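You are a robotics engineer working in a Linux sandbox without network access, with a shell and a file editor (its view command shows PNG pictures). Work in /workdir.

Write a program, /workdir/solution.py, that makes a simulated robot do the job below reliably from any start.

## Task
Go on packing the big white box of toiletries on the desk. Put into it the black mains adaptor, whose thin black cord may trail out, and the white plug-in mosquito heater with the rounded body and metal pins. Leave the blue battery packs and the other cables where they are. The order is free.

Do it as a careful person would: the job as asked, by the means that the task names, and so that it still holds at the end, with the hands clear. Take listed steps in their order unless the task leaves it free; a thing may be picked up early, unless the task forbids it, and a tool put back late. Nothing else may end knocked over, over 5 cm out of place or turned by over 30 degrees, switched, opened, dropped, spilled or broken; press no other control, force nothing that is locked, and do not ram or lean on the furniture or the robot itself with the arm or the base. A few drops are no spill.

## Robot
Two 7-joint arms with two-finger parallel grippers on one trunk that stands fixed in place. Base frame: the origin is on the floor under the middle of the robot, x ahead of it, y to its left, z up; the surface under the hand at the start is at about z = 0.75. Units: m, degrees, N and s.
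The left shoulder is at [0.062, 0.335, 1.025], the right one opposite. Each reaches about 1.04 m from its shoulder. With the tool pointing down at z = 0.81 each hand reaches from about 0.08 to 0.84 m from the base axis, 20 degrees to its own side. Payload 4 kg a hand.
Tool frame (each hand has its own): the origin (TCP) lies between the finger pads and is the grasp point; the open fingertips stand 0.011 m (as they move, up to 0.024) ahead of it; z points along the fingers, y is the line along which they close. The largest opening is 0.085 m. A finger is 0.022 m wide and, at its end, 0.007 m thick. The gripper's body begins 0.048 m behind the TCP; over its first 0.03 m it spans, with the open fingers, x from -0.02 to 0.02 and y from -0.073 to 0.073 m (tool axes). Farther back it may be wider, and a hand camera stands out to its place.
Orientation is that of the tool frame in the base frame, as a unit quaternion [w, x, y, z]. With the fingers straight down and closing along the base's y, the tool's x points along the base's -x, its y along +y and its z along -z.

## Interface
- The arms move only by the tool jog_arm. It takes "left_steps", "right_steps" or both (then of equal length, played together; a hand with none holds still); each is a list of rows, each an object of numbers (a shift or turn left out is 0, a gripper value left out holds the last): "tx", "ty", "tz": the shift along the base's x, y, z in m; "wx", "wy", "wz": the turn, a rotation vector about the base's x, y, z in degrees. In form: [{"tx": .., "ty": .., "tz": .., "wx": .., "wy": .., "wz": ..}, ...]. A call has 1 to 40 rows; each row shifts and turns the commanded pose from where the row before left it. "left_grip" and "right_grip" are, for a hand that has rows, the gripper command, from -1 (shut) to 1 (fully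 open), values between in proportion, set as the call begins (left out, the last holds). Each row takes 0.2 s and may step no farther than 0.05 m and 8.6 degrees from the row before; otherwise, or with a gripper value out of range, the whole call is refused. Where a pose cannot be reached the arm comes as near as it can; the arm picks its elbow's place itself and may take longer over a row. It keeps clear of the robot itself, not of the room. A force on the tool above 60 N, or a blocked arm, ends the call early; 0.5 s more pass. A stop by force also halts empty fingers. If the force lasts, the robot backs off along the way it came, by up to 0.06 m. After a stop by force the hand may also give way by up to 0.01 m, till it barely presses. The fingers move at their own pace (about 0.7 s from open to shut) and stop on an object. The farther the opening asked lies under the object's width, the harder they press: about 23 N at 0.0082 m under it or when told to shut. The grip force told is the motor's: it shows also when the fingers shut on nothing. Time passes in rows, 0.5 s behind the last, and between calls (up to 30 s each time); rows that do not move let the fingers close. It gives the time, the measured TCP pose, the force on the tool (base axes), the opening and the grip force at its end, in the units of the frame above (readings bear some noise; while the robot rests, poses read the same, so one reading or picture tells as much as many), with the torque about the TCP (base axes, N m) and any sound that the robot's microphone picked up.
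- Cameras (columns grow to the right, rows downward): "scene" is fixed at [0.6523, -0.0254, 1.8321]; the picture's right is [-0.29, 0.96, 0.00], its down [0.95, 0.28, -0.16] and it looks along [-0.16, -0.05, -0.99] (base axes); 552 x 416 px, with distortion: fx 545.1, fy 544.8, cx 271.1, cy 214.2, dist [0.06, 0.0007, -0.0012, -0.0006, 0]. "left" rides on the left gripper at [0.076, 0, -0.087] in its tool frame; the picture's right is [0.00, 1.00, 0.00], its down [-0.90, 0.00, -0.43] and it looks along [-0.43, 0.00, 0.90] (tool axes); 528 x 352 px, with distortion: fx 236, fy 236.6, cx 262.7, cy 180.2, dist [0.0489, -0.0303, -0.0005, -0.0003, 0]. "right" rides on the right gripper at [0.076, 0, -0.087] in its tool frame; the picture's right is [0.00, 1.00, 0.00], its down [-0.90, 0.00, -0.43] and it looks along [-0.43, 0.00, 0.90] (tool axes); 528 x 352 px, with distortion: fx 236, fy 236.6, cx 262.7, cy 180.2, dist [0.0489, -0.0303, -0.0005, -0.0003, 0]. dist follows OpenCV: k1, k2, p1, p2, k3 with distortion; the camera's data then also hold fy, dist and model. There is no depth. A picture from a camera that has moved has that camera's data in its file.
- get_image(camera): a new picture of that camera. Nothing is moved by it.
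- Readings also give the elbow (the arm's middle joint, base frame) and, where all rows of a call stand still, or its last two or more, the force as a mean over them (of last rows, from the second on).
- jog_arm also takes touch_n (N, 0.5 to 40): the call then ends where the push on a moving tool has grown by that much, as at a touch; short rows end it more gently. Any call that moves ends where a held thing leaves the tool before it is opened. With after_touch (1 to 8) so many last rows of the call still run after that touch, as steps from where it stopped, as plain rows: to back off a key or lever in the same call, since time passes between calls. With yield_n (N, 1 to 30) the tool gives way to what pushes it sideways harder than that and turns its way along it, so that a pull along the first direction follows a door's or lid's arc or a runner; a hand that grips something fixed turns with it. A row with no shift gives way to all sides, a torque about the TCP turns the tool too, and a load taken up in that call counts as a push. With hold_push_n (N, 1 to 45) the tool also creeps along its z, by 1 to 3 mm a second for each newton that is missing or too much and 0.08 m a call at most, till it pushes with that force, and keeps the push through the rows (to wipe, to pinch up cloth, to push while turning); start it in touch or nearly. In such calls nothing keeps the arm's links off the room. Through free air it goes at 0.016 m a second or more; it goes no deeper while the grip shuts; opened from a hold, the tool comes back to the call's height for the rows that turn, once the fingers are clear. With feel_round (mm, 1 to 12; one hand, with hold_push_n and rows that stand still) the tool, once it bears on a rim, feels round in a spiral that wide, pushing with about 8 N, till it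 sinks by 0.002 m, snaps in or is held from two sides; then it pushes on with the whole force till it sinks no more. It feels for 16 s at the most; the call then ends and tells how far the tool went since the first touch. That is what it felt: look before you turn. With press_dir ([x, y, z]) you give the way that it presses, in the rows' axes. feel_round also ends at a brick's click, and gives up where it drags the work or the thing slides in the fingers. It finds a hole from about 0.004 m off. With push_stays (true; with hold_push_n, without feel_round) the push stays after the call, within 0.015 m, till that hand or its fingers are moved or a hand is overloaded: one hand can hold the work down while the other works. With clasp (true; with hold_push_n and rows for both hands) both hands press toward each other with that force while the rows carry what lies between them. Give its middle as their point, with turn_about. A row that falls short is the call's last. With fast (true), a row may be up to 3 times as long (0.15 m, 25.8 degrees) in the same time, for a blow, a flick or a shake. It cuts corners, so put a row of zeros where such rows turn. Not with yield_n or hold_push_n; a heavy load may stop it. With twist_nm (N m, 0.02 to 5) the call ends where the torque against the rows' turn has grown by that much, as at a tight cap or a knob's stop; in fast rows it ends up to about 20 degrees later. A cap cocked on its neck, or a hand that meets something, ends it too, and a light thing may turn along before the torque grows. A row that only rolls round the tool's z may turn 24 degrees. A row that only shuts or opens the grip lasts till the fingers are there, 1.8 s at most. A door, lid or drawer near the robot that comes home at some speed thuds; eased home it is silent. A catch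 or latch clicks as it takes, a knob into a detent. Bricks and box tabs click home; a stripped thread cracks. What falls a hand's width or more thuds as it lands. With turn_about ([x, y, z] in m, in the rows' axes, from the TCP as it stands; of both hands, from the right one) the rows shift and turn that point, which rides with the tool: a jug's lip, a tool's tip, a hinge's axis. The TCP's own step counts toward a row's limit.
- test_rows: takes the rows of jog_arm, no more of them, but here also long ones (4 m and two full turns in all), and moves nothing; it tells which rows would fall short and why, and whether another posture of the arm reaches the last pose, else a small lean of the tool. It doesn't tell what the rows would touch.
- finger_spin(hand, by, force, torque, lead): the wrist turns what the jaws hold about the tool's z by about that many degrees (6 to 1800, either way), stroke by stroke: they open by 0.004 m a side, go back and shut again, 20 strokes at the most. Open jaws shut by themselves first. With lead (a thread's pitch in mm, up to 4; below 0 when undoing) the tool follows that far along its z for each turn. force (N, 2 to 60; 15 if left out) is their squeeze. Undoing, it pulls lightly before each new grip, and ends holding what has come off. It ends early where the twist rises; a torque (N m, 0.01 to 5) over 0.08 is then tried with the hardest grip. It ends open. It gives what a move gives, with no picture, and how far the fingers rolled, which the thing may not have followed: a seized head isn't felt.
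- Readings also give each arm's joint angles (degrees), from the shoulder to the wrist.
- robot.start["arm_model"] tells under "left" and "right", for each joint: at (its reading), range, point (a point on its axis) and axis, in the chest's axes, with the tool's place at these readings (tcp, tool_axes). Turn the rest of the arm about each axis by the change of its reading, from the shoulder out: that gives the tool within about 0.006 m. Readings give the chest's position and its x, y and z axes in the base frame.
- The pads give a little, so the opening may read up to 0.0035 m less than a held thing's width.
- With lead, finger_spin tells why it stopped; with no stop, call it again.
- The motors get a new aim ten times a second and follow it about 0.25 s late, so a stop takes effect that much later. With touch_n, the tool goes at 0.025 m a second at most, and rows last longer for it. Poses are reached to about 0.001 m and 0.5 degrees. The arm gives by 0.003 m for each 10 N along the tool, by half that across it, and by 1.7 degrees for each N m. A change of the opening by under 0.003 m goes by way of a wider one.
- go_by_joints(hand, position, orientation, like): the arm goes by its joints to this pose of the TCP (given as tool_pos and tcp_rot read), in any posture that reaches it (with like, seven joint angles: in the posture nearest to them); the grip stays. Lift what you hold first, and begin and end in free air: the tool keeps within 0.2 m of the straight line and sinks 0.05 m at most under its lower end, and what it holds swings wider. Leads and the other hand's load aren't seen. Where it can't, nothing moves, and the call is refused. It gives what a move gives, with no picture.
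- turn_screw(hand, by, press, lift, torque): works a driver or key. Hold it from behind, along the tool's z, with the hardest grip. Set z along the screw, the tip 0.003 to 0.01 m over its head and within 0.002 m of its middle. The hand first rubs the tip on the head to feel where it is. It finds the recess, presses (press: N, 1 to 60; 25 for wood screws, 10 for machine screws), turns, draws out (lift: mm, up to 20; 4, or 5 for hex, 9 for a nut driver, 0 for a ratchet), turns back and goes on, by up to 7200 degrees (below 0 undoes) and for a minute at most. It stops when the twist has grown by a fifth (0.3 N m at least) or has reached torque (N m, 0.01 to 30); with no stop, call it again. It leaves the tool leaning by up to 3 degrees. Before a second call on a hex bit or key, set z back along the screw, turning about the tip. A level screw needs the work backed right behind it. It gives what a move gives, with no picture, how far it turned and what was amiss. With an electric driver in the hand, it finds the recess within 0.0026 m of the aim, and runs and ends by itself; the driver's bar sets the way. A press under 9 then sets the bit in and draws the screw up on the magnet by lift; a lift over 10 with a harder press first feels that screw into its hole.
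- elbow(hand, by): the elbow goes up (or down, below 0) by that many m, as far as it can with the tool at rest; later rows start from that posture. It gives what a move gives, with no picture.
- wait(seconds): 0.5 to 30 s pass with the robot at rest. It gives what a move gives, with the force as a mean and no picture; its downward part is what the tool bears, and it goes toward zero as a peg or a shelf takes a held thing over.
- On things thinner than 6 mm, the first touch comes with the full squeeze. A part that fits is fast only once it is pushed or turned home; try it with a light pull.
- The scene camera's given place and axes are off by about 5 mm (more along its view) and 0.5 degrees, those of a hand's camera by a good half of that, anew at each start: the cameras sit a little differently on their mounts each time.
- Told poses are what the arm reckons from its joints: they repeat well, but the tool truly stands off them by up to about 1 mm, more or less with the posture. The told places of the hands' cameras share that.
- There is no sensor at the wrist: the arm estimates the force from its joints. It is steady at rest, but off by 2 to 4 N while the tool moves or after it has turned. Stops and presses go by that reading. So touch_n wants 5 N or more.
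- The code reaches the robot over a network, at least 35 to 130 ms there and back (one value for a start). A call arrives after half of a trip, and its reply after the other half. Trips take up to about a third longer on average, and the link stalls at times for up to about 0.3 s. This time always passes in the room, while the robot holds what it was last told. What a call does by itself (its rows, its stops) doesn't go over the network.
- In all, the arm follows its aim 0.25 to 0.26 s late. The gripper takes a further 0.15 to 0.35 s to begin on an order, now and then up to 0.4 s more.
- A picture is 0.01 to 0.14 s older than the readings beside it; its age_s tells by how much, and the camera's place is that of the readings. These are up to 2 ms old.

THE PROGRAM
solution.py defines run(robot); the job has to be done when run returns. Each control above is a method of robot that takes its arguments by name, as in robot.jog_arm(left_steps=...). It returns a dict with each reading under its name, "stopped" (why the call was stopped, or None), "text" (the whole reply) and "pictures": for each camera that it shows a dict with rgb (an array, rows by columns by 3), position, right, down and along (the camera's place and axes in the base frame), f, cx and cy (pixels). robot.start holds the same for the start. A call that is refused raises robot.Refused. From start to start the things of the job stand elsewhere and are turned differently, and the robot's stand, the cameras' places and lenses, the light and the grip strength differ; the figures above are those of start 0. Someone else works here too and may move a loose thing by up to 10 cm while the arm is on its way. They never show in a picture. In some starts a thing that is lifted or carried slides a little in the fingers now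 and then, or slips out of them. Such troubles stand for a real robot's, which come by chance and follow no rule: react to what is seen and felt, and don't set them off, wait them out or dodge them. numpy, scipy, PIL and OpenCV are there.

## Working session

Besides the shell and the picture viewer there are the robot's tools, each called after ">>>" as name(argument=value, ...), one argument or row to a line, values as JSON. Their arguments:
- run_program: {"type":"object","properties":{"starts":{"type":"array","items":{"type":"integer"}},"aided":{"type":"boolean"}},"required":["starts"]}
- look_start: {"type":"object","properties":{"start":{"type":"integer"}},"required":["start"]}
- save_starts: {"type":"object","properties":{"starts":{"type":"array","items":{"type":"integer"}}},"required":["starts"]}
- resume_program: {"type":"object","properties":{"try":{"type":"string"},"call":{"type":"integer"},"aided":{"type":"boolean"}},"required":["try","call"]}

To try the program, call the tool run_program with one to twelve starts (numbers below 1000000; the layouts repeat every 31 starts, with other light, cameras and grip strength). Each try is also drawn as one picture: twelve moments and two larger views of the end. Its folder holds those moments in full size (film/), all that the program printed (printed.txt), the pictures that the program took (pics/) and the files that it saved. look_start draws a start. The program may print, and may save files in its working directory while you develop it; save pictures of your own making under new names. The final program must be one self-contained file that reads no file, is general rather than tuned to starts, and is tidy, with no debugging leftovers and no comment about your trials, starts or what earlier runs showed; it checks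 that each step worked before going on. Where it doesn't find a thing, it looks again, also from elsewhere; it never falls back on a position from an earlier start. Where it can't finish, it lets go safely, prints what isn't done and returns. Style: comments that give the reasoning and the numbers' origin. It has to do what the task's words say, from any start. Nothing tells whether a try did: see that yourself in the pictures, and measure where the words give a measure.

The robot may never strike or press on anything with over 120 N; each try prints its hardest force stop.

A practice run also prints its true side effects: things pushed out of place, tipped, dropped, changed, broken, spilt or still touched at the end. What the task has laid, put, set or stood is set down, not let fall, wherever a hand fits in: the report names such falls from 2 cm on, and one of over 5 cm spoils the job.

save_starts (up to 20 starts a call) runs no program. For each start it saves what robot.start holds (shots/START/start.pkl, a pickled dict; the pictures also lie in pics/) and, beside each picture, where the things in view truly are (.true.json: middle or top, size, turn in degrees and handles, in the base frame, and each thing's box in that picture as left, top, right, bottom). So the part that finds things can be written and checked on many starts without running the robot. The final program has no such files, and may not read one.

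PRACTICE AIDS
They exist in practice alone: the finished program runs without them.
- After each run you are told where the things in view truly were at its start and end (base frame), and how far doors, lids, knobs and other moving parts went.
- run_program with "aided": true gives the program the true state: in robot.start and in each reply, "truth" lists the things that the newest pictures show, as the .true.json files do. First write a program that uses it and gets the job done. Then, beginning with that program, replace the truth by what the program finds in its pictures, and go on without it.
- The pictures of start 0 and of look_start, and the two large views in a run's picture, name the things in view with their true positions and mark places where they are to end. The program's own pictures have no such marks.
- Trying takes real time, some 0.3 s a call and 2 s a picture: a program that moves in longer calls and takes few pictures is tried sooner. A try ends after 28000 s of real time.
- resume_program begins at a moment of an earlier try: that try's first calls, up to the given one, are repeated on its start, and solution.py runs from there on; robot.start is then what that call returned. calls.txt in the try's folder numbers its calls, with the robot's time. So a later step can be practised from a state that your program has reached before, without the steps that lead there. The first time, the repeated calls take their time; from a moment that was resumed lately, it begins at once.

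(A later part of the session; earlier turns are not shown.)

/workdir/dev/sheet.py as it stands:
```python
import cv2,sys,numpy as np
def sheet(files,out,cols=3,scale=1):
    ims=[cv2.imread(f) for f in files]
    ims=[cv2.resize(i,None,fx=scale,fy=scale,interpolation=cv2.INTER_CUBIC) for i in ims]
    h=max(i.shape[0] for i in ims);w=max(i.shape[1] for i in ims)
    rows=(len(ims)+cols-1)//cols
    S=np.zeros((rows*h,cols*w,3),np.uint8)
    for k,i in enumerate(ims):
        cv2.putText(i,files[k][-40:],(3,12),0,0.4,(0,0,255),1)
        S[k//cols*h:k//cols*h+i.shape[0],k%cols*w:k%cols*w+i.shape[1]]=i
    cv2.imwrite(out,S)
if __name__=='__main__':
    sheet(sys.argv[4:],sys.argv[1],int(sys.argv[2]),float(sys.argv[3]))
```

```bash
cd /workdir; python3 dev/sheet.py dev/s3.png 4 0.85 shots/{18,19,20,21,22,23,24,25,26,27,28,29}/pics/000_scene.png
python3 - <<'E'
import json,pickle
for s in list(range(20,30))+list(range(31,40)):
    T={}
    for c in ['scene','left','right']:
        for t in json.load(open(f'shots/{s}/pics/000_{c}.true.json'))['things']: T[t['name']]=t
    d=pickle.load(open(f'shots/{s}/start.pkl','rb'))
    p=d['pictures']
    print(s,[ (t['centre'],t.get('yaw')) for n,t in T.items() if n in('black mains adaptor','big white box','white plug-in mosquito heater')], p['scene']['position'],p['scene']['f'])
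E
```

```text
20 [([0.564, -0.194, 0.765], -92.0), ([0.772, -0.012, 0.812], -93.0), ([0.58, 0.108, 0.764], -90.0)] [0.3436 0.0341 1.7158] 416.1
21 [([0.514, -0.144, 0.765], -92.0), ([0.706, -0.042, 0.812], 91.0), ([0.53, 0.158, 0.764], -90.0)] [ 0.7773 -0.1357  1.7435] 414.4
22 [([0.514, -0.144, 0.765], -92.0), ([0.737, 0.014, 0.812], 92.0), ([0.53, 0.158, 0.764], -90.0)] [0.6624 0.0153 1.7732] 362.5
23 [([0.514, -0.144, 0.765], -92.0), ([0.723, -0.031, 0.812], -84.0), ([0.53, 0.158, 0.764], -90.0)] [ 0.8022 -0.0564  1.7614] 453.1
24 [([0.514, -0.144, 0.765], -92.0), ([0.712, -0.047, 0.812], 84.0), ([0.53, 0.158, 0.764], -90.0)] [0.7281 0.2322 1.7472] 539.4
25 [([0.514, -0.094, 0.765], -92.0), ([0.707, 0.138, 0.812], 84.0), ([0.53, 0.208, 0.764], -90.0)] [0.8487 0.1011 1.7237] 500.8
26 [([0.514, -0.144, 0.765], -92.0), ([0.748, 0.0, 0.812], 96.0), ([0.53, 0.158, 0.764], -90.0)] [ 0.8278 -0.1368  1.7434] 392.2
27 [([0.514, -0.144, 0.765], -92.0), ([0.768, 0.021, 0.812], -88.0), ([0.53, 0.158, 0.764], -90.0)] [ 0.8126 -0.3274  2.0662] 563.1
28 [([0.564, -0.144, 0.765], -92.0), ([0.787, -0.047, 0.812], 94.0), ([0.58, 0.158, 0.764], -90.0)] [0.7381 0.0646 1.8003] 463.0
29 [([0.564, -0.194, 0.765], -92.0), ([0.789, -0.123, 0.812], -79.0), ([0.58, 0.108, 0.764], -90.0)] [0.6486 0.2855 2.1212] 563.1
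31 [([0.514, -0.144, 0.765], -92.0), ([0.723, -0.128, 0.812], 80.0), ([0.53, 0.158, 0.764], -90.0)] [0.743  0.3407 2.1071] 563.1
32 [([0.564, -0.144, 0.765], -92.0), ([0.785, 0.029, 0.812], -75.0), ([0.58, 0.158, 0.764], -90.0)] [ 0.7257 -0.0412  1.786 ] 398.2
33 [([0.514, -0.144, 0.765], -92.0), ([0.745, 0.031, 0.812], -84.0), ([0.53, 0.158, 0.764], -90.0)] [ 0.7681 -0.0383  1.7568] 425.7
34 [([0.514, -0.094, 0.765], -92.0), ([0.745, 0.076, 0.812], -86.0), ([0.53, 0.208, 0.764], -90.0)] [0.698  0.0261 1.77  ] 425.7
35 [([0.514, -0.094, 0.765], -92.0), ([0.713, 0.007, 0.812], 88.0), ([0.53, 0.208, 0.764], -90.0)] [0.6753 0.0184 1.7845] 460.7
36 [([0.564, -0.094, 0.765], -92.0), ([0.772, 0.017, 0.812], -96.0), ([0.58, 0.208, 0.764], -90.0)] [ 0.5163 -0.1246  1.7752] 555.9
37 [([0.514, -0.094, 0.765], -92.0), ([0.714, 0.233, 0.812], -88.0), ([0.53, 0.208, 0.764], -90.0)] [0.707  0.3576 1.7654] 459.5
38 [([0.514, -0.144, 0.765], -92.0), ([0.765, 0.047, 0.812], -94.0), ([0.53, 0.158, 0.764], -90.0)] [ 0.8572 -0.0604  1.7287] 411.8
39 [([0.514, -0.194, 0.765], -92.0), ([0.754, -0.089, 0.812], 97.0), ([0.53, 0.108, 0.764], -90.0)] [ 0.7345 -0.3285  1.7536] 419.8
```

View /workdir/dev/s3.png

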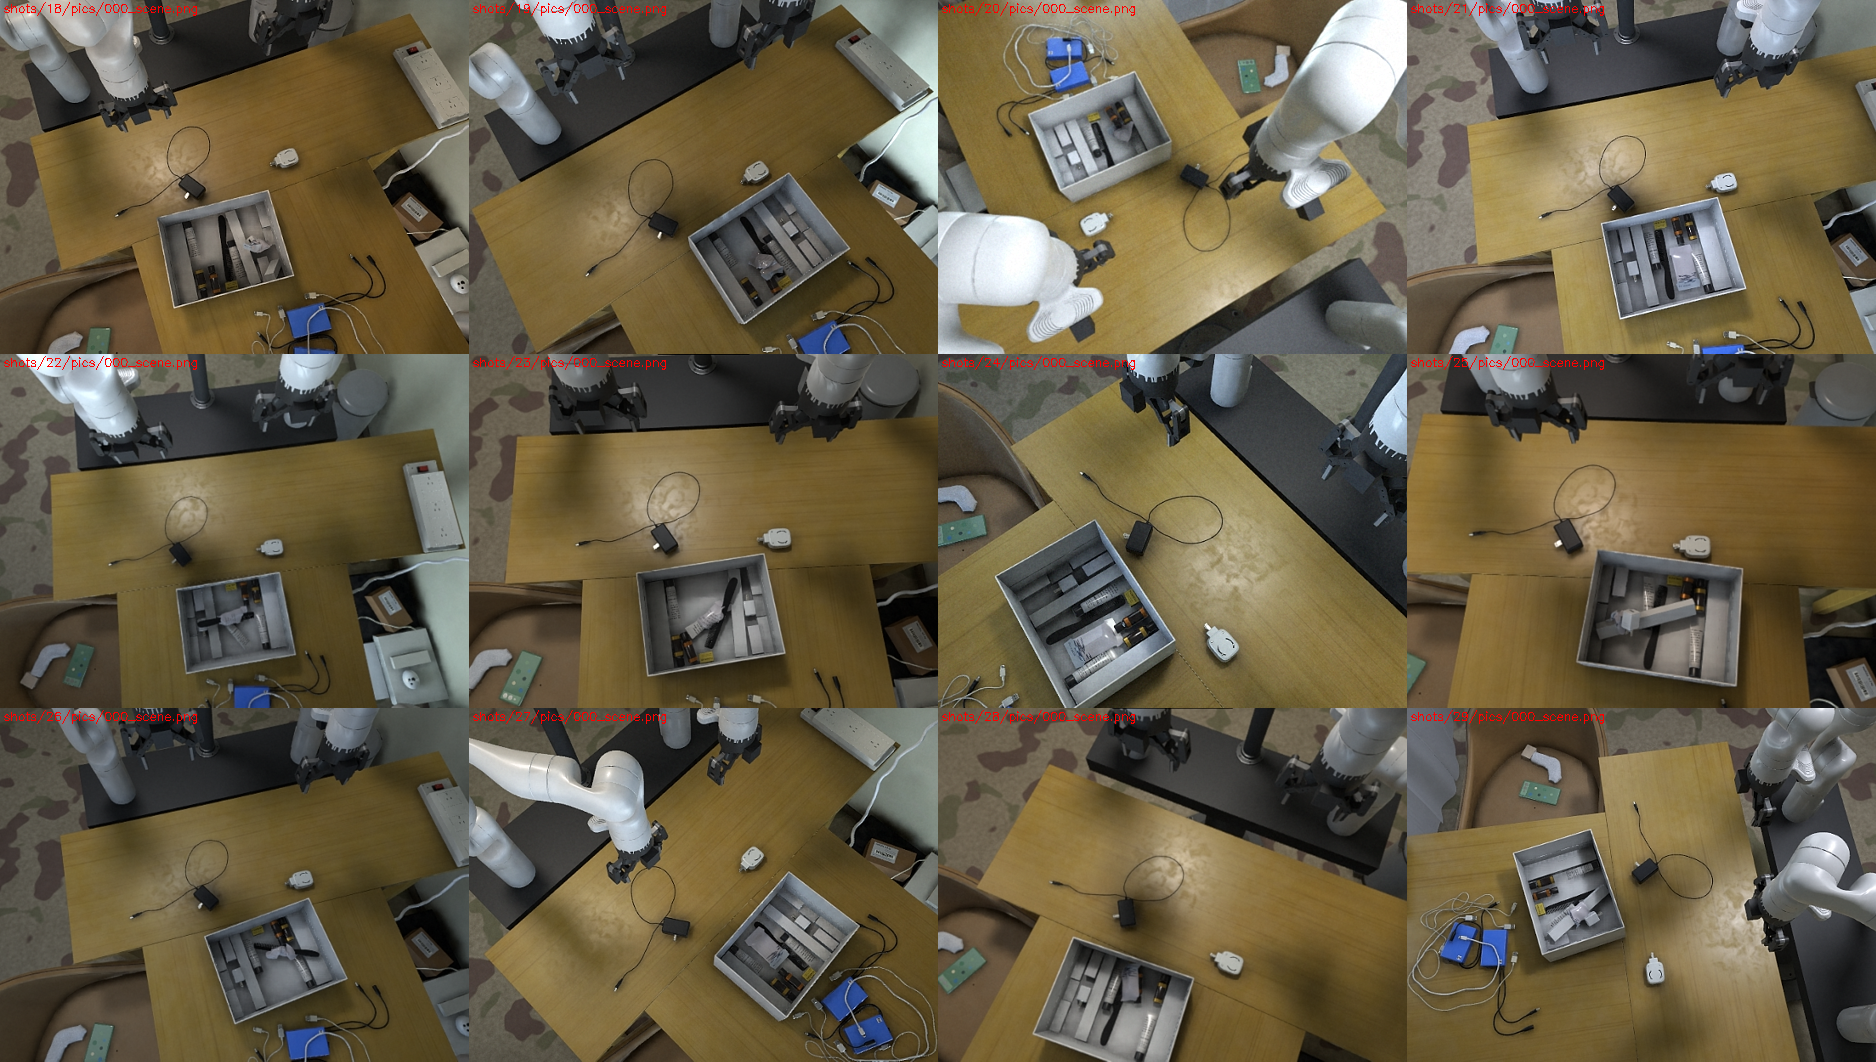

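```bash
cd /workdir; cat > solution.py <<'E'
import numpy as np, pickle, time
from scipy.spatial.transform import Rotation as Rot

def quat_to_R(q): return Rot.from_quat([q[1],q[2],q[3],q[0]]).as_matrix()
DOWN=np.diag([-1.,1.,-1.])
def ori(yaw,pitch=0): return Rot.from_euler('z',yaw,degrees=True).as_matrix()@Rot.from_euler('y',-pitch,degrees=True).as_matrix()@DOWN
def rows(p0,R0,p1,R1,step=0.04,turn=8):
    d=np.array(p1)-p0; w=Rot.from_matrix(R1@R0.T).as_rotvec(degrees=True)
    n=max(1,int(np.ceil(max(np.linalg.norm(d)/step,np.linalg.norm(w)/turn))))
    return [dict(tx=d[0]/n,ty=d[1]/n,tz=d[2]/n,wx=w[0]/n,wy=w[1]/n,wz=w[2]/n) for _ in range(n)]
def run(robot):
    st={'r':robot.start}
    print(robot.start.keys()); 
    T={t['name']:t for t in robot.start['truth']} if isinstance(robot.start['truth'],list) else robot.start['truth']
    print(T)
    def pose(h): return np.array(st['r'][h+'_tool_pos']),quat_to_R(st['r'][h+'_tcp_rot'])
    def go(h,p,R,**k):
        r=robot.jog_arm(**{h+'_steps':rows(*pose(h),p,R)},**k); st['r']=r
        print('go',h,np.round(p,3),'->',r[h+'_tool_pos'],r[h+'_tcp_rot'],r['stopped'],r['time_s'],list(r.get('pictures',{})),r[h+'_joint angles'])
        return r
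    a=np.array(T['black mains adaptor']['centre']); h=np.array(T['white plug-in mosquito heater']['centre']); b=np.array(T['big white box']['centre'])
    for hand in ('left','right'):
        for p,R in [((0.8,0,0.93),ori(0)),((0.8,0,0.79),ori(0)),((0.85,0,0.79),ori(0)),((0.8,0,0.93),ori(90)),((0.8,0,0.93),ori(-90)),((0.8,0,1.0),ori(0,15))]:
            d=np.array(p)-pose(hand)[0]; w=Rot.from_matrix(R@pose(hand)[1].T).as_rotvec(degrees=True)
            r=robot.test_rows(**{hand+'_steps':[dict(tx=d[0],ty=d[1],tz=d[2],wx=w[0],wy=w[1],wz=w[2])]})
            print(hand,p,r)
    r=go('left',h+[0,0,0.2],ori(0)); print(r['text']); print(r.keys())
    r=robot.get_image(camera='left'); print(r.keys(), r['text'])
    go('left',h+[0,0,0.08],ori(0))
    go('left',h+[0,0,0.25],ori(0))
    go('left',[0.35,0.3,1.1],ori(0))
    go('right',a+[0,0,0.2],ori(0))
    go('right',a+[0,0,0.08],ori(0))
    go('right',a+[0,0,0.25],ori(0))
    go('right',[b[0]+0.02,b[1],1.0],ori(0,-10))
    robot.get_image(camera='right')
    go('right',[b[0],b[1],0.93],ori(0,0))
    robot.get_image(camera='right')
    robot.get_image(camera='scene')
E
```

```text
(no output)
```

>>> run_program(
  starts=[0],
  aided=true,
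)

```text
start 0: the program ran to its end; ended at 19 s after 25 calls; force stops 0; side effects: none; picture: runs/003_start0/film.png
truly, at the start (base frame, m): black mains adaptor middle [0.514, -0.144, 0.765], turned -92.0 degrees; big white box middle [0.724, -0.129, 0.812], turned 79.0 degrees; white plug-in mosquito heater middle [0.53, 0.158, 0.764], turned -90.0 degrees; black cord of the mains adaptor middle [0.424, -0.147, 0.756]
truly, at the end (base frame, m): black mains adaptor middle [0.514, -0.144, 0.765], turned -92.0 degrees; big white box middle [0.724, -0.127, 0.812], turned 79.0 degrees; white plug-in mosquito heater middle [0.53, 0.158, 0.764], turned -90.0 degrees; cap of the shampoo tube middle [0.732, -0.159, 0.767], turned 79.0 degrees; black comb middle [0.732, -0.133, 0.755], turned 76.0 degrees; white tube of shampoo middle [0.676, -0.148, 0.76], turned 79.0 degrees; cap of the hair oil bottle middle [0.69, -0.076, 0.766], turned 73.0 degrees; slim white toothbrush carton middle [0.71, -0.188, 0.762], turned 79.0 degrees; white usb charger middle [0.717, -0.223, 0.766], turned 163.0 degrees; brown bottle of hair oil middle [0.659, -0.067, 0.766], turned 73.0 degrees; brown bottle of toner middle [0.673, -0.038, 0.766], turned -114.0 degrees; broad white shoe cloth carton middle [0.747, 0.005, 0.788], turned -90.0 degrees; small yellow pack of plasters middle [0.629, -0.101, 0.759], turned 78.0 degrees; white tube of body lotion middle [0.782, -0.047, 0.76], turned 81.0 degrees; pale pouch with a shower cap middle [0.743, 0.002, 0.78]; white carton of cotton buds middle [0.632, -0.21, 0.765], turned 80.0 degrees
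53  0.158 0.964] -> [0.5299, 0.1576, 0.9635] [-0.001, 0.0, 1.0, 0.0] None 3.9 [] [16.6, 30.1, -5.5, 81.9, 2.9, 68.3, 157.6]
time_s: 3.9
left_tool_pos: [0.5299, 0.1576, 0.9635]
left_tcp_rot: [-0.001, 0.0, 1.0, 0.0]
left_force: [-1.7, 0.2, -0.5]
left_ft_torque: [0.0, -0.3, -0.03]
left_width: 0.0851
left_grip_force: 0.0
left_joint angles: [16.6, 30.1, -5.5, 81.9, 2.9, 68.3, 157.6]
left_elbow: [0.263, 0.275, 1.389]
right_tool_pos: [0.4036, -0.2195, 1.1778]
right_tcp_rot: [0.001, -0.001, 1.0, 0.0]
right_force: [-0.1, 1.2, -0.1]
right_ft_torque: [-0.26, 0.06, 0.01]
right_width: 0.0851
right_grip_force: 0.0
right_joint angles: [-30.8, 15.4, -66.9, 73.7, 14.4, 99.8, 147.3]
right_elbow: [0.1461, -0.3919, 1.4321]
left joints allow a turn about the tool's z of: [60.0, -360.0]
chest position: [-0.0, -0.0002, 1.025]
chest axes: [[1.0, 0.0, 0.0], [0.0, 1.0, 0.0], [0.0, 0.0, 1.0]]
dict_keys(['stopped', 'text', 'time_s', 'left_tool_pos', 'left_tcp_rot', 'left_force', 'left_ft_torque', 'left_width', 'left_grip_force', 'left_joint angles', 'left_elbow', 'right_tool_pos', 'right_tcp_rot', 'right_force', 'right_ft_torque', 'right_width', 'right_grip_force', 'right_joint angles', 'right_elbow', "left joints allow a turn about the tool's z of", 'chest position', 'chest axes', 'truth', 'pictures'])
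dict_keys(['stopped', 'text', 'taken', 'truth', 'pictures']) taken
go left [0.53  0.158 0.844] -> [0.53, 0.1581, 0.8446] [-0.001, 0.0, 1.0, 0.0] None 5.2 [] [17.3, 38.3, -4.2, 91.7, 3.4, 50.2, 157.3]
go left [0.53  0.158 1.014] -> [0.5296, 0.1581, 1.0144] [0.001, 0.0, 1.0, 0.0] None 6.9 [] [16.8, 27.7, -5.2, 76.0, 2.5, 76.3, 158.0]
go left [0.35 0.3  1.1 ] -> [0.3497, 0.3005, 1.0993] [0.002, -0.001, 1.0, -0.002] None 9.1 [] [3.2, -3.0, -2.1, 99.6, -0.2, 83.1, 174.7]
go right [ 0.514 -0.144  0.965] -> [0.5143, -0.1436, 0.9648] [-0.001, -0.001, 1.0, -0.001] None 11.1 [] [-8.0, 39.0, -54.0, 82.6, 31.9, 74.6, 131.7]
go right [ 0.514 -0.144  0.845] -> [0.5137, -0.1444, 0.8452] [0.001, -0.001, 1.0, -0.001] None 12.5 [] [-5.6, 46.9, -47.8, 92.8, 39.5, 58.4, 125.4]
go right [ 0.514 -0.144  1.015] -> [0.5146, -0.1436, 1.0155] [-0.001, 0.004, 1.0, 0.0] None 14.2 [] [-7.7, 36.3, -54.7, 76.5, 29.1, 81.8, 133.9]
go right [ 0.744 -0.129  1.   ] -> [0.6727, -0.1341, 1.0035] [-0.058, 0.0, 0.998, 0.003] None 16.8 [] [15.9, 66.8, -42.7, 3.2, 39.3, 117.0, 160.8]
go right [ 0.724 -0.129  0.93 ] -> [0.7241, -0.1295, 0.9303] [0.0, 0.0, 1.0, -0.001] None 18.2 [] [11.9, 68.0, -42.0, 17.1, 39.0, 99.0, 156.7]
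```

```bash
cd /workdir; ls -la runs/003_start0 runs/003_start0/*/; cat runs/003_start0/calls.txt | cut -c1-150; cut -c1-700 runs/003_start0/printed.txt | head -16
```

```text
runs/003_start0:
total 1080
drwxr-xr-x 4 agent agent    4096 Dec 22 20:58 .
drwxr-xr-x 3 agent agent    4096 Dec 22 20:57 ..
-rw-r--r-- 1 agent agent     456 Jan  1  1970 calls.txt
drwxr-xr-x 2 agent agent    4096 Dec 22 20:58 film
-rw-r--r-- 1 agent agent 1060479 Jan  1  1970 film.png
drwxr-xr-x 2 agent agent    4096 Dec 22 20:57 pics
-rw-r--r-- 1 agent agent   17292 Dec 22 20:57 printed.txt
-rw-r--r-- 1 agent agent    2293 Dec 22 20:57 solution.py

runs/003_start0/film/:
total 2880
drwxr-xr-x 2 agent agent   4096 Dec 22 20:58 .
drwxr-xr-x 4 agent agent   4096 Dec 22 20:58 ..
-rw-r--r-- 1 agent agent 258156 Jan  1  1970 00_0s.png
-rw-r--r-- 1 agent agent 258156 Jan  1  1970 01_0s.png
-rw-r--r-- 1 agent agent 236455 Jan  1  1970 02_5s.png
-rw-r--r-- 1 agent agent 236455 Jan  1  1970 03_5s.png
-rw-r--r-- 1 agent agent 232932 Jan  1  1970 04_11s.png
-rw-r--r-- 1 agent agent 232932 Jan  1  1970 05_11s.png
-rw-r--r-- 1 agent agent 226137 Jan  1  1970 06_17s.png
-rw-r--r-- 1 agent agent 226137 Jan  1  1970 07_17s.png
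-rw-r--r-- 1 agent agent 250150 Jan  1  1970 08_18s.png
-rw-r--r-- 1 agent agent 250150 Jan  1  1970 09_18s.png
-rw-r--r-- 1 agent agent 250074 Jan  1  1970 10_19s.png
-rw-r--r-- 1 agent agent 250074 Jan  1  1970 11_19s.png

runs/003_start0/pics/:
total 2072
drwxr-xr-x 2 agent agent   4096 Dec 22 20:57 .
drwxr-xr-x 4 agent agent   4096 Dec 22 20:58 ..
-rw-r--r-- 1 agent agent    273 Jan  1  1970 000_left.json
-rw-r--r-- 1 agent agent 264918 Jan  1  1970 000_left.png
-rw-r--r-- 1 agent agent    274 Jan  1  1970 000_right.json
-rw-r--r-- 1 agent agent 293828 Jan  1  1970 000_right.png
-rw-r--r-- 1 agent agent    275 Jan  1  1970 000_scene.json
-rw-r--r-- 1 agent agent 329062 Jan  1  1970 000_scene.png
-rw-r--r-- 1 agent agent    274 Jan  1  1970 014_left.json
-rw-r--r-- 1 agent agent 265450 Jan  1  1970 014_left.png
-rw-r--r-- 1 agent agent    277 Jan  1  1970 025_right.json
-rw-r--r-- 1 agent agent 297765 Jan  1  1970 025_right.png
-rw-r--r-- 1 agent agent    277 Jan  1  1970 027_right.json
-rw-r--r-- 1 agent agent 297567 Jan  1  1970 027_right.png
-rw-r--r-- 1 agent agent    275 Jan  1  1970 028_scene.json
-rw-r--r-- 1 agent agent 324816 Jan  1  1970 028_scene.png
1 0.1 s test_rows
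2 0.2 s test_rows
3 0.4 s test_rows
4 0.5 s test_rows
5 0.6 s test_rows
6 0.8 s test_rows
7 0.9 s test_rows
8 1.0 s test_rows
9 1.2 s test_rows
10 1.3 s test_rows
11 1.5 s test_rows
12 1.6 s test_rows
13 3.9 s jog_arm
14 4.0 s get_image
15 5.2 s jog_arm
16 6.9 s jog_arm
17 9.1 s jog_arm
18 11.1 s jog_arm
19 12.5 s jog_arm
20 14.2 s jog_arm
21 16.8 s jog_arm
22 17.0 s get_image
23 18.2 s jog_arm
24 18.4 s get_image
25 18.5 s get_image
dict_keys(['stopped', 'text', 'time_s', 'left_tool_pos', 'left_tcp_rot', 'left_force', 'left_ft_torque', 'left_width', 'left_grip_force', 'left_joint angles', 'left_elbow', 'right_tool_pos', 'right_tcp_rot', 'right_force', 'right_ft_torque', 'right_width', 'right_grip_force', 'right_joint angles', 'right_elbow', 'chest position', 'chest axes', 'truth', 'pictures', 'arm_model'])
{'black mains adaptor': {'name': 'black mains adaptor', 'centre': [0.514, -0.144, 0.765], 'size': [0.03, 0.086, 0.059], 'yaw': -92.0, 'tilt': 90, 'foot_top_z': [0.75, 0.78]}, 'big white box': {'name': 'big white box', 'centre': [0.724, -0.129, 0.812], 'size': [0.303, 0.228, 0.125], 'yaw': 79.0, 'tilt': 0, 'foot_top_z': [0.75, 0.875]}, 'white plug-in mosquito heater': {'name': 'white plug-in mosquito heater', 'centre': [0.53, 0.158, 0.764], 'size': [0.028, 0.051, 0.088], 'yaw': -90.0, 'tilt': 90, 'foot_top_z': [0.75, 0.778]}, 'black cord of the mains adaptor': {'name': 'black cord of the mains adaptor', 'centre': [0.424, -0.147, 0.756], 'corners': [[0.508, -0.334, 0.754], [0.375, -0.032, 0.75
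left (0.8, 0, 0.93) {'stopped': None, 'text': 'left hand would fall short: row 1 (row 1: joint 4 at its end (1 is at the shoulder); short by 0.144 m and 0.0 degrees; no clear posture reaches the last pose from here)', 'left hand would fall short': 'row 1 (row 1: joint 4 at its end (1 is at the shoulder); short by 0.144 m and 0.0 degrees; no clear posture reaches the last pose from here)', 'truth': [{'name': 'black mains adaptor', 'centre': [0.514, -0.144, 0.765], 'size': [0.03, 0.086, 0.059], 'yaw': -92.0, 'tilt': 90, 'foot_top_z': [0.75, 0.78]}, {'name': 'big white box', 'centre': [0.724, -0.129, 0.812], 'size': [0.303, 0.228, 0.125], 'yaw': 79.0, 'tilt': 0, 'foot_top_z': [0.75, 0.875]}, {'
left (0.8, 0, 0.79) {'stopped': None, 'text': 'left hand would fall short: row 1 (row 1: joint 4 at its end (1 is at the shoulder); short by 0.114 m and 0.0 degrees; no clear posture reaches the last pose from here; it does with the tool turned by [0.0, -30.0, 0.0] degrees about the base axes)', 'left hand would fall short': 'row 1 (row 1: joint 4 at its end (1 is at the shoulder); short by 0.114 m and 0.0 degrees; no clear posture reaches the last pose from here; it does with the tool turned by [0.0, -30.0, 0.0] degrees about the base axes)', 'truth': [{'name': 'black mains adaptor', 'centre': [0.514, -0.144, 0.765], 'size': [0.03, 0.086, 0.059], 'yaw': -92.0, 'tilt': 90, 'foot_top_z': [0.7
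left (0.85, 0, 0.79) {'stopped': None, 'text': 'left hand would fall short: row 1 (row 1: joint 4 at its end (1 is at the shoulder); short by 0.174 m and 0.0 degrees; no clear posture reaches the last pose from here)', 'left hand would fall short': 'row 1 (row 1: joint 4 at its end (1 is at the shoulder); short by 0.174 m and 0.0 degrees; no clear posture reaches the last pose from here)', 'truth': [{'name': 'black mains adaptor', 'centre': [0.514, -0.144, 0.765], 'size': [0.03, 0.086, 0.059], 'yaw': -92.0, 'tilt': 90, 'foot_top_z': [0.75, 0.78]}, {'name': 'big white box', 'centre': [0.724, -0.129, 0.812], 'size': [0.303, 0.228, 0.125], 'yaw': 79.0, 'tilt': 0, 'foot_top_z': [0.75, 0.875]}, {
left (0.8, 0, 0.93) {'stopped': None, 'text': 'left hand would fall short: row 1 (row 1: joint 4 at its end (1 is at the shoulder); short by 0.144 m and 24.0 degrees; no clear posture reaches the last pose from here)', 'left hand would fall short': 'row 1 (row 1: joint 4 at its end (1 is at the shoulder); short by 0.144 m and 24.0 degrees; no clear posture reaches the last pose from here)', 'truth': [{'name': 'black mains adaptor', 'centre': [0.514, -0.144, 0.765], 'size': [0.03, 0.086, 0.059], 'yaw': -92.0, 'tilt': 90, 'foot_top_z': [0.75, 0.78]}, {'name': 'big white box', 'centre': [0.724, -0.129, 0.812], 'size': [0.303, 0.228, 0.125], 'yaw': 79.0, 'tilt': 0, 'foot_top_z': [0.75, 0.875]}, 
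left (0.8, 0, 0.93) {'stopped': None, 'text': 'left hand would fall short: row 1 (row 1: joint 6, 7 at its end (1 is at the shoulder); short by 0.233 m and 40.0 degrees; no clear posture reaches the last pose from here)', 'left hand would fall short': 'row 1 (row 1: joint 6, 7 at its end (1 is at the shoulder); short by 0.233 m and 40.0 degrees; no clear posture reaches the last pose from here)', 'truth': [{'name': 'black mains adaptor', 'centre': [0.514, -0.144, 0.765], 'size': [0.03, 0.086, 0.059], 'yaw': -92.0, 'tilt': 90, 'foot_top_z': [0.75, 0.78]}, {'name': 'big white box', 'centre': [0.724, -0.127, 0.812], 'size': [0.303, 0.228, 0.125], 'yaw': 79.0, 'tilt': 0, 'foot_top_z': [0.75, 0.8
left (0.8, 0, 1.0) {'stopped': None, 'text': 'left hand would fall short: row 1 (row 1: joint 4 at its end (1 is at the shoulder); short by 0.085 m and 3.0 degrees; no clear posture reaches the last pose from here; it does with the tool turned by [0.0, -30.0, 0.0] degrees about the base axes)', 'left hand would fall short': 'row 1 (row 1: joint 4 at its end (1 is at the shoulder); short by 0.085 m and 3.0 degrees; no clear posture reaches the last pose from here; it does with the tool turned by [0.0, -30.0, 0.0] degrees about the base axes)', 'truth': [{'name': 'black mains adaptor', 'centre': [0.514, -0.144, 0.765], 'size': [0.03, 0.086, 0.059], 'yaw': -92.0, 'tilt': 90, 'foot_top_z': [0.75
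right (0.8, 0, 0.93) {'stopped': None, 'text': 'right hand would fall short: row 1 (row 1: joint 4 at its end (1 is at the shoulder); short by 0.15 m and 0.0 degrees; no clear posture reaches the last pose from here)', 'right hand would fall short': 'row 1 (row 1: joint 4 at its end (1 is at the shoulder); short by 0.15 m and 0.0 degrees; no clear posture reaches the last pose from here)', 'truth': [{'name': 'black mains adaptor', 'centre': [0.514, -0.144, 0.765], 'size': [0.03, 0.086, 0.059], 'yaw': -92.0, 'tilt': 90, 'foot_top_z': [0.75, 0.78]}, {'name': 'big white box', 'centre': [0.724, -0.127, 0.812], 'size': [0.303, 0.228, 0.125], 'yaw': 79.0, 'tilt': 0, 'foot_top_z': [0.75, 0.875]}, {
right (0.8, 0, 0.79) {'stopped': None, 'text': 'right hand would fall short: row 1 (row 1: joint 4 at its end (1 is at the shoulder); short by 0.117 m and 0.0 degrees; no clear posture reaches the last pose from here; it does with the tool turned by [21.0, -21.0, 0.0] degrees about the base axes)', 'right hand would fall short': 'row 1 (row 1: joint 4 at its end (1 is at the shoulder); short by 0.117 m and 0.0 degrees; no clear posture reaches the last pose from here; it does with the tool turned by [21.0, -21.0, 0.0] degrees about the base axes)', 'truth': [{'name': 'black mains adaptor', 'centre': [0.514, -0.144, 0.765], 'size': [0.03, 0.086, 0.059], 'yaw': -92.0, 'tilt': 90, 'foot_top_z':
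right (0.85, 0, 0.79) {'stopped': None, 'text': 'right hand would fall short: row 1 (row 1: joint 4 at its end (1 is at the shoulder); short by 0.183 m and 0.0 degrees; no clear posture reaches the last pose from here)', 'right hand would fall short': 'row 1 (row 1: joint 4 at its end (1 is at the shoulder); short by 0.183 m and 0.0 degrees; no clear posture reaches the last pose from here)', 'truth': [{'name': 'black mains adaptor', 'centre': [0.514, -0.144, 0.765], 'size': [0.03, 0.086, 0.059], 'yaw': -92.0, 'tilt': 90, 'foot_top_z': [0.75, 0.78]}, {'name': 'big white box', 'centre': [0.724, -0.127, 0.812], 'size': [0.303, 0.228, 0.125], 'yaw': 79.0, 'tilt': 0, 'foot_top_z': [0.75, 0.875]}
right (0.8, 0, 0.93) {'stopped': None, 'text': 'right hand would fall short: row 1 (row 1: joint 6, 7 at its end (1 is at the shoulder); short by 0.246 m and 43.0 degrees; no clear posture reaches the last pose from here)', 'right hand would fall short': 'row 1 (row 1: joint 6, 7 at its end (1 is at the shoulder); short by 0.246 m and 43.0 degrees; no clear posture reaches the last pose from here)', 'truth': [{'name': 'black mains adaptor', 'centre': [0.514, -0.144, 0.765], 'size': [0.03, 0.086, 0.059], 'yaw': -92.0, 'tilt': 90, 'foot_top_z': [0.75, 0.78]}, {'name': 'big white box', 'centre': [0.724, -0.127, 0.812], 'size': [0.303, 0.228, 0.125], 'yaw': 79.0, 'tilt': 0, 'foot_top_z': [0.75, 
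right (0.8, 0, 0.93) {'stopped': None, 'text': 'right hand would fall short: row 1 (row 1: joint 4 at its end (1 is at the shoulder); short by 0.15 m and 27.0 degrees; no clear posture reaches the last pose from here)', 'right hand would fall short': 'row 1 (row 1: joint 4 at its end (1 is at the shoulder); short by 0.15 m and 27.0 degrees; no clear posture reaches the last pose from here)', 'truth': [{'name': 'black mains adaptor', 'centre': [0.514, -0.144, 0.765], 'size': [0.03, 0.086, 0.059], 'yaw': -92.0, 'tilt': 90, 'foot_top_z': [0.75, 0.78]}, {'name': 'big white box', 'centre': [0.724, -0.127, 0.812], 'size': [0.303, 0.228, 0.125], 'yaw': 79.0, 'tilt': 0, 'foot_top_z': [0.75, 0.875]},
right (0.8, 0, 1.0) {'stopped': None, 'text': 'right hand would fall short: row 1 (row 1: joint 4 at its end (1 is at the shoulder); short by 0.086 m and 2.0 degrees; no clear posture reaches the last pose from here; it does with the tool turned by [20.0, -21.0, 5.0] degrees about the base axes)', 'right hand would fall short': 'row 1 (row 1: joint 4 at its end (1 is at the shoulder); short by 0.086 m and 2.0 degrees; no clear posture reaches the last pose from here; it does with the tool turned by [20.0, -21.0, 5.0] degrees about the base axes)', 'truth': [{'name': 'black mains adaptor', 'centre': [0.514, -0.144, 0.765], 'size': [0.03, 0.086, 0.059], 'yaw': -92.0, 'tilt': 90, 'foot_top_z': 
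go left [0.53  0.158 0.964] -> [0.5299, 0.1576, 0.9635] [-0.001, 0.0, 1.0, 0.0] None 3.9 [] [16.6, 30.1, -5.5, 81.9, 2.9, 68.3, 157.6]
time_s: 3.9
```

View /workdir/runs/003_start0/film.png

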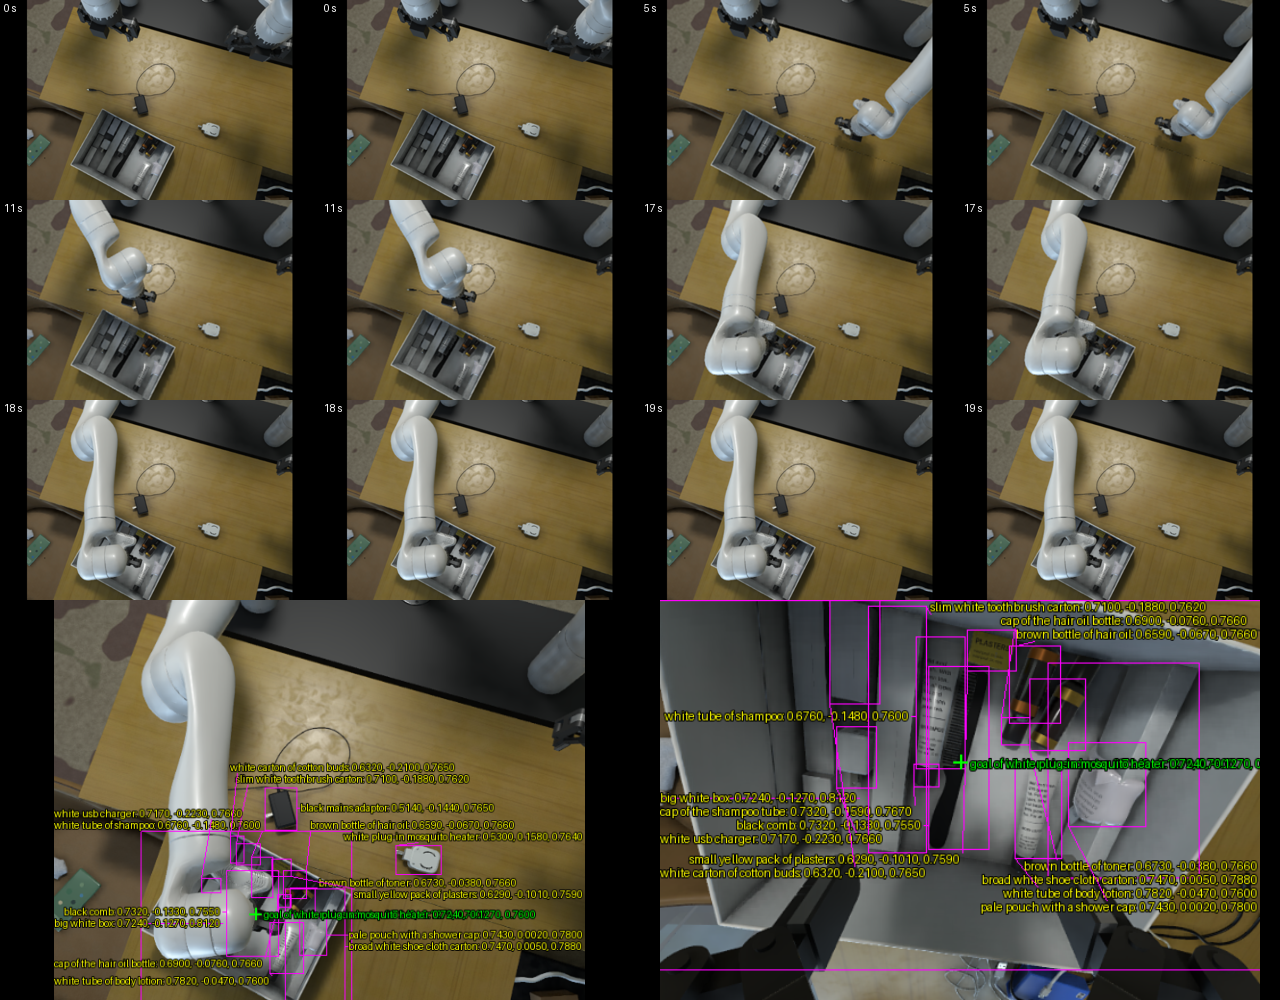

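```bash
cd /workdir; python3 dev/sheet.py dev/a.png 2 1.7 runs/003_start0/pics/{014_left,025_right,027_right,028_scene}.png
python3 - <<'E'
import cv2,numpy as np
out=[]
for s,(x0,y0,x1,y1) in [(20,(0,200,276,416)),(20,(276,50,552,266)),(6,(0,200,276,416)),(6,(220,0,496,216)),(15,(276,0,552,216)),(15,(276,200,552,416))]:
    im=cv2.imread(f'shots/{s}/pics/000_scene.png')[y0:y1,x0:x1]
    out.append(cv2.resize(im,None,fx=2.2,fy=2.2,interpolation=cv2.INTER_CUBIC))
cv2.imwrite('dev/b.png',np.vstack([np.hstack(out[:3]),np.hstack(out[3:])]))
E
```

```text
(no output)
```

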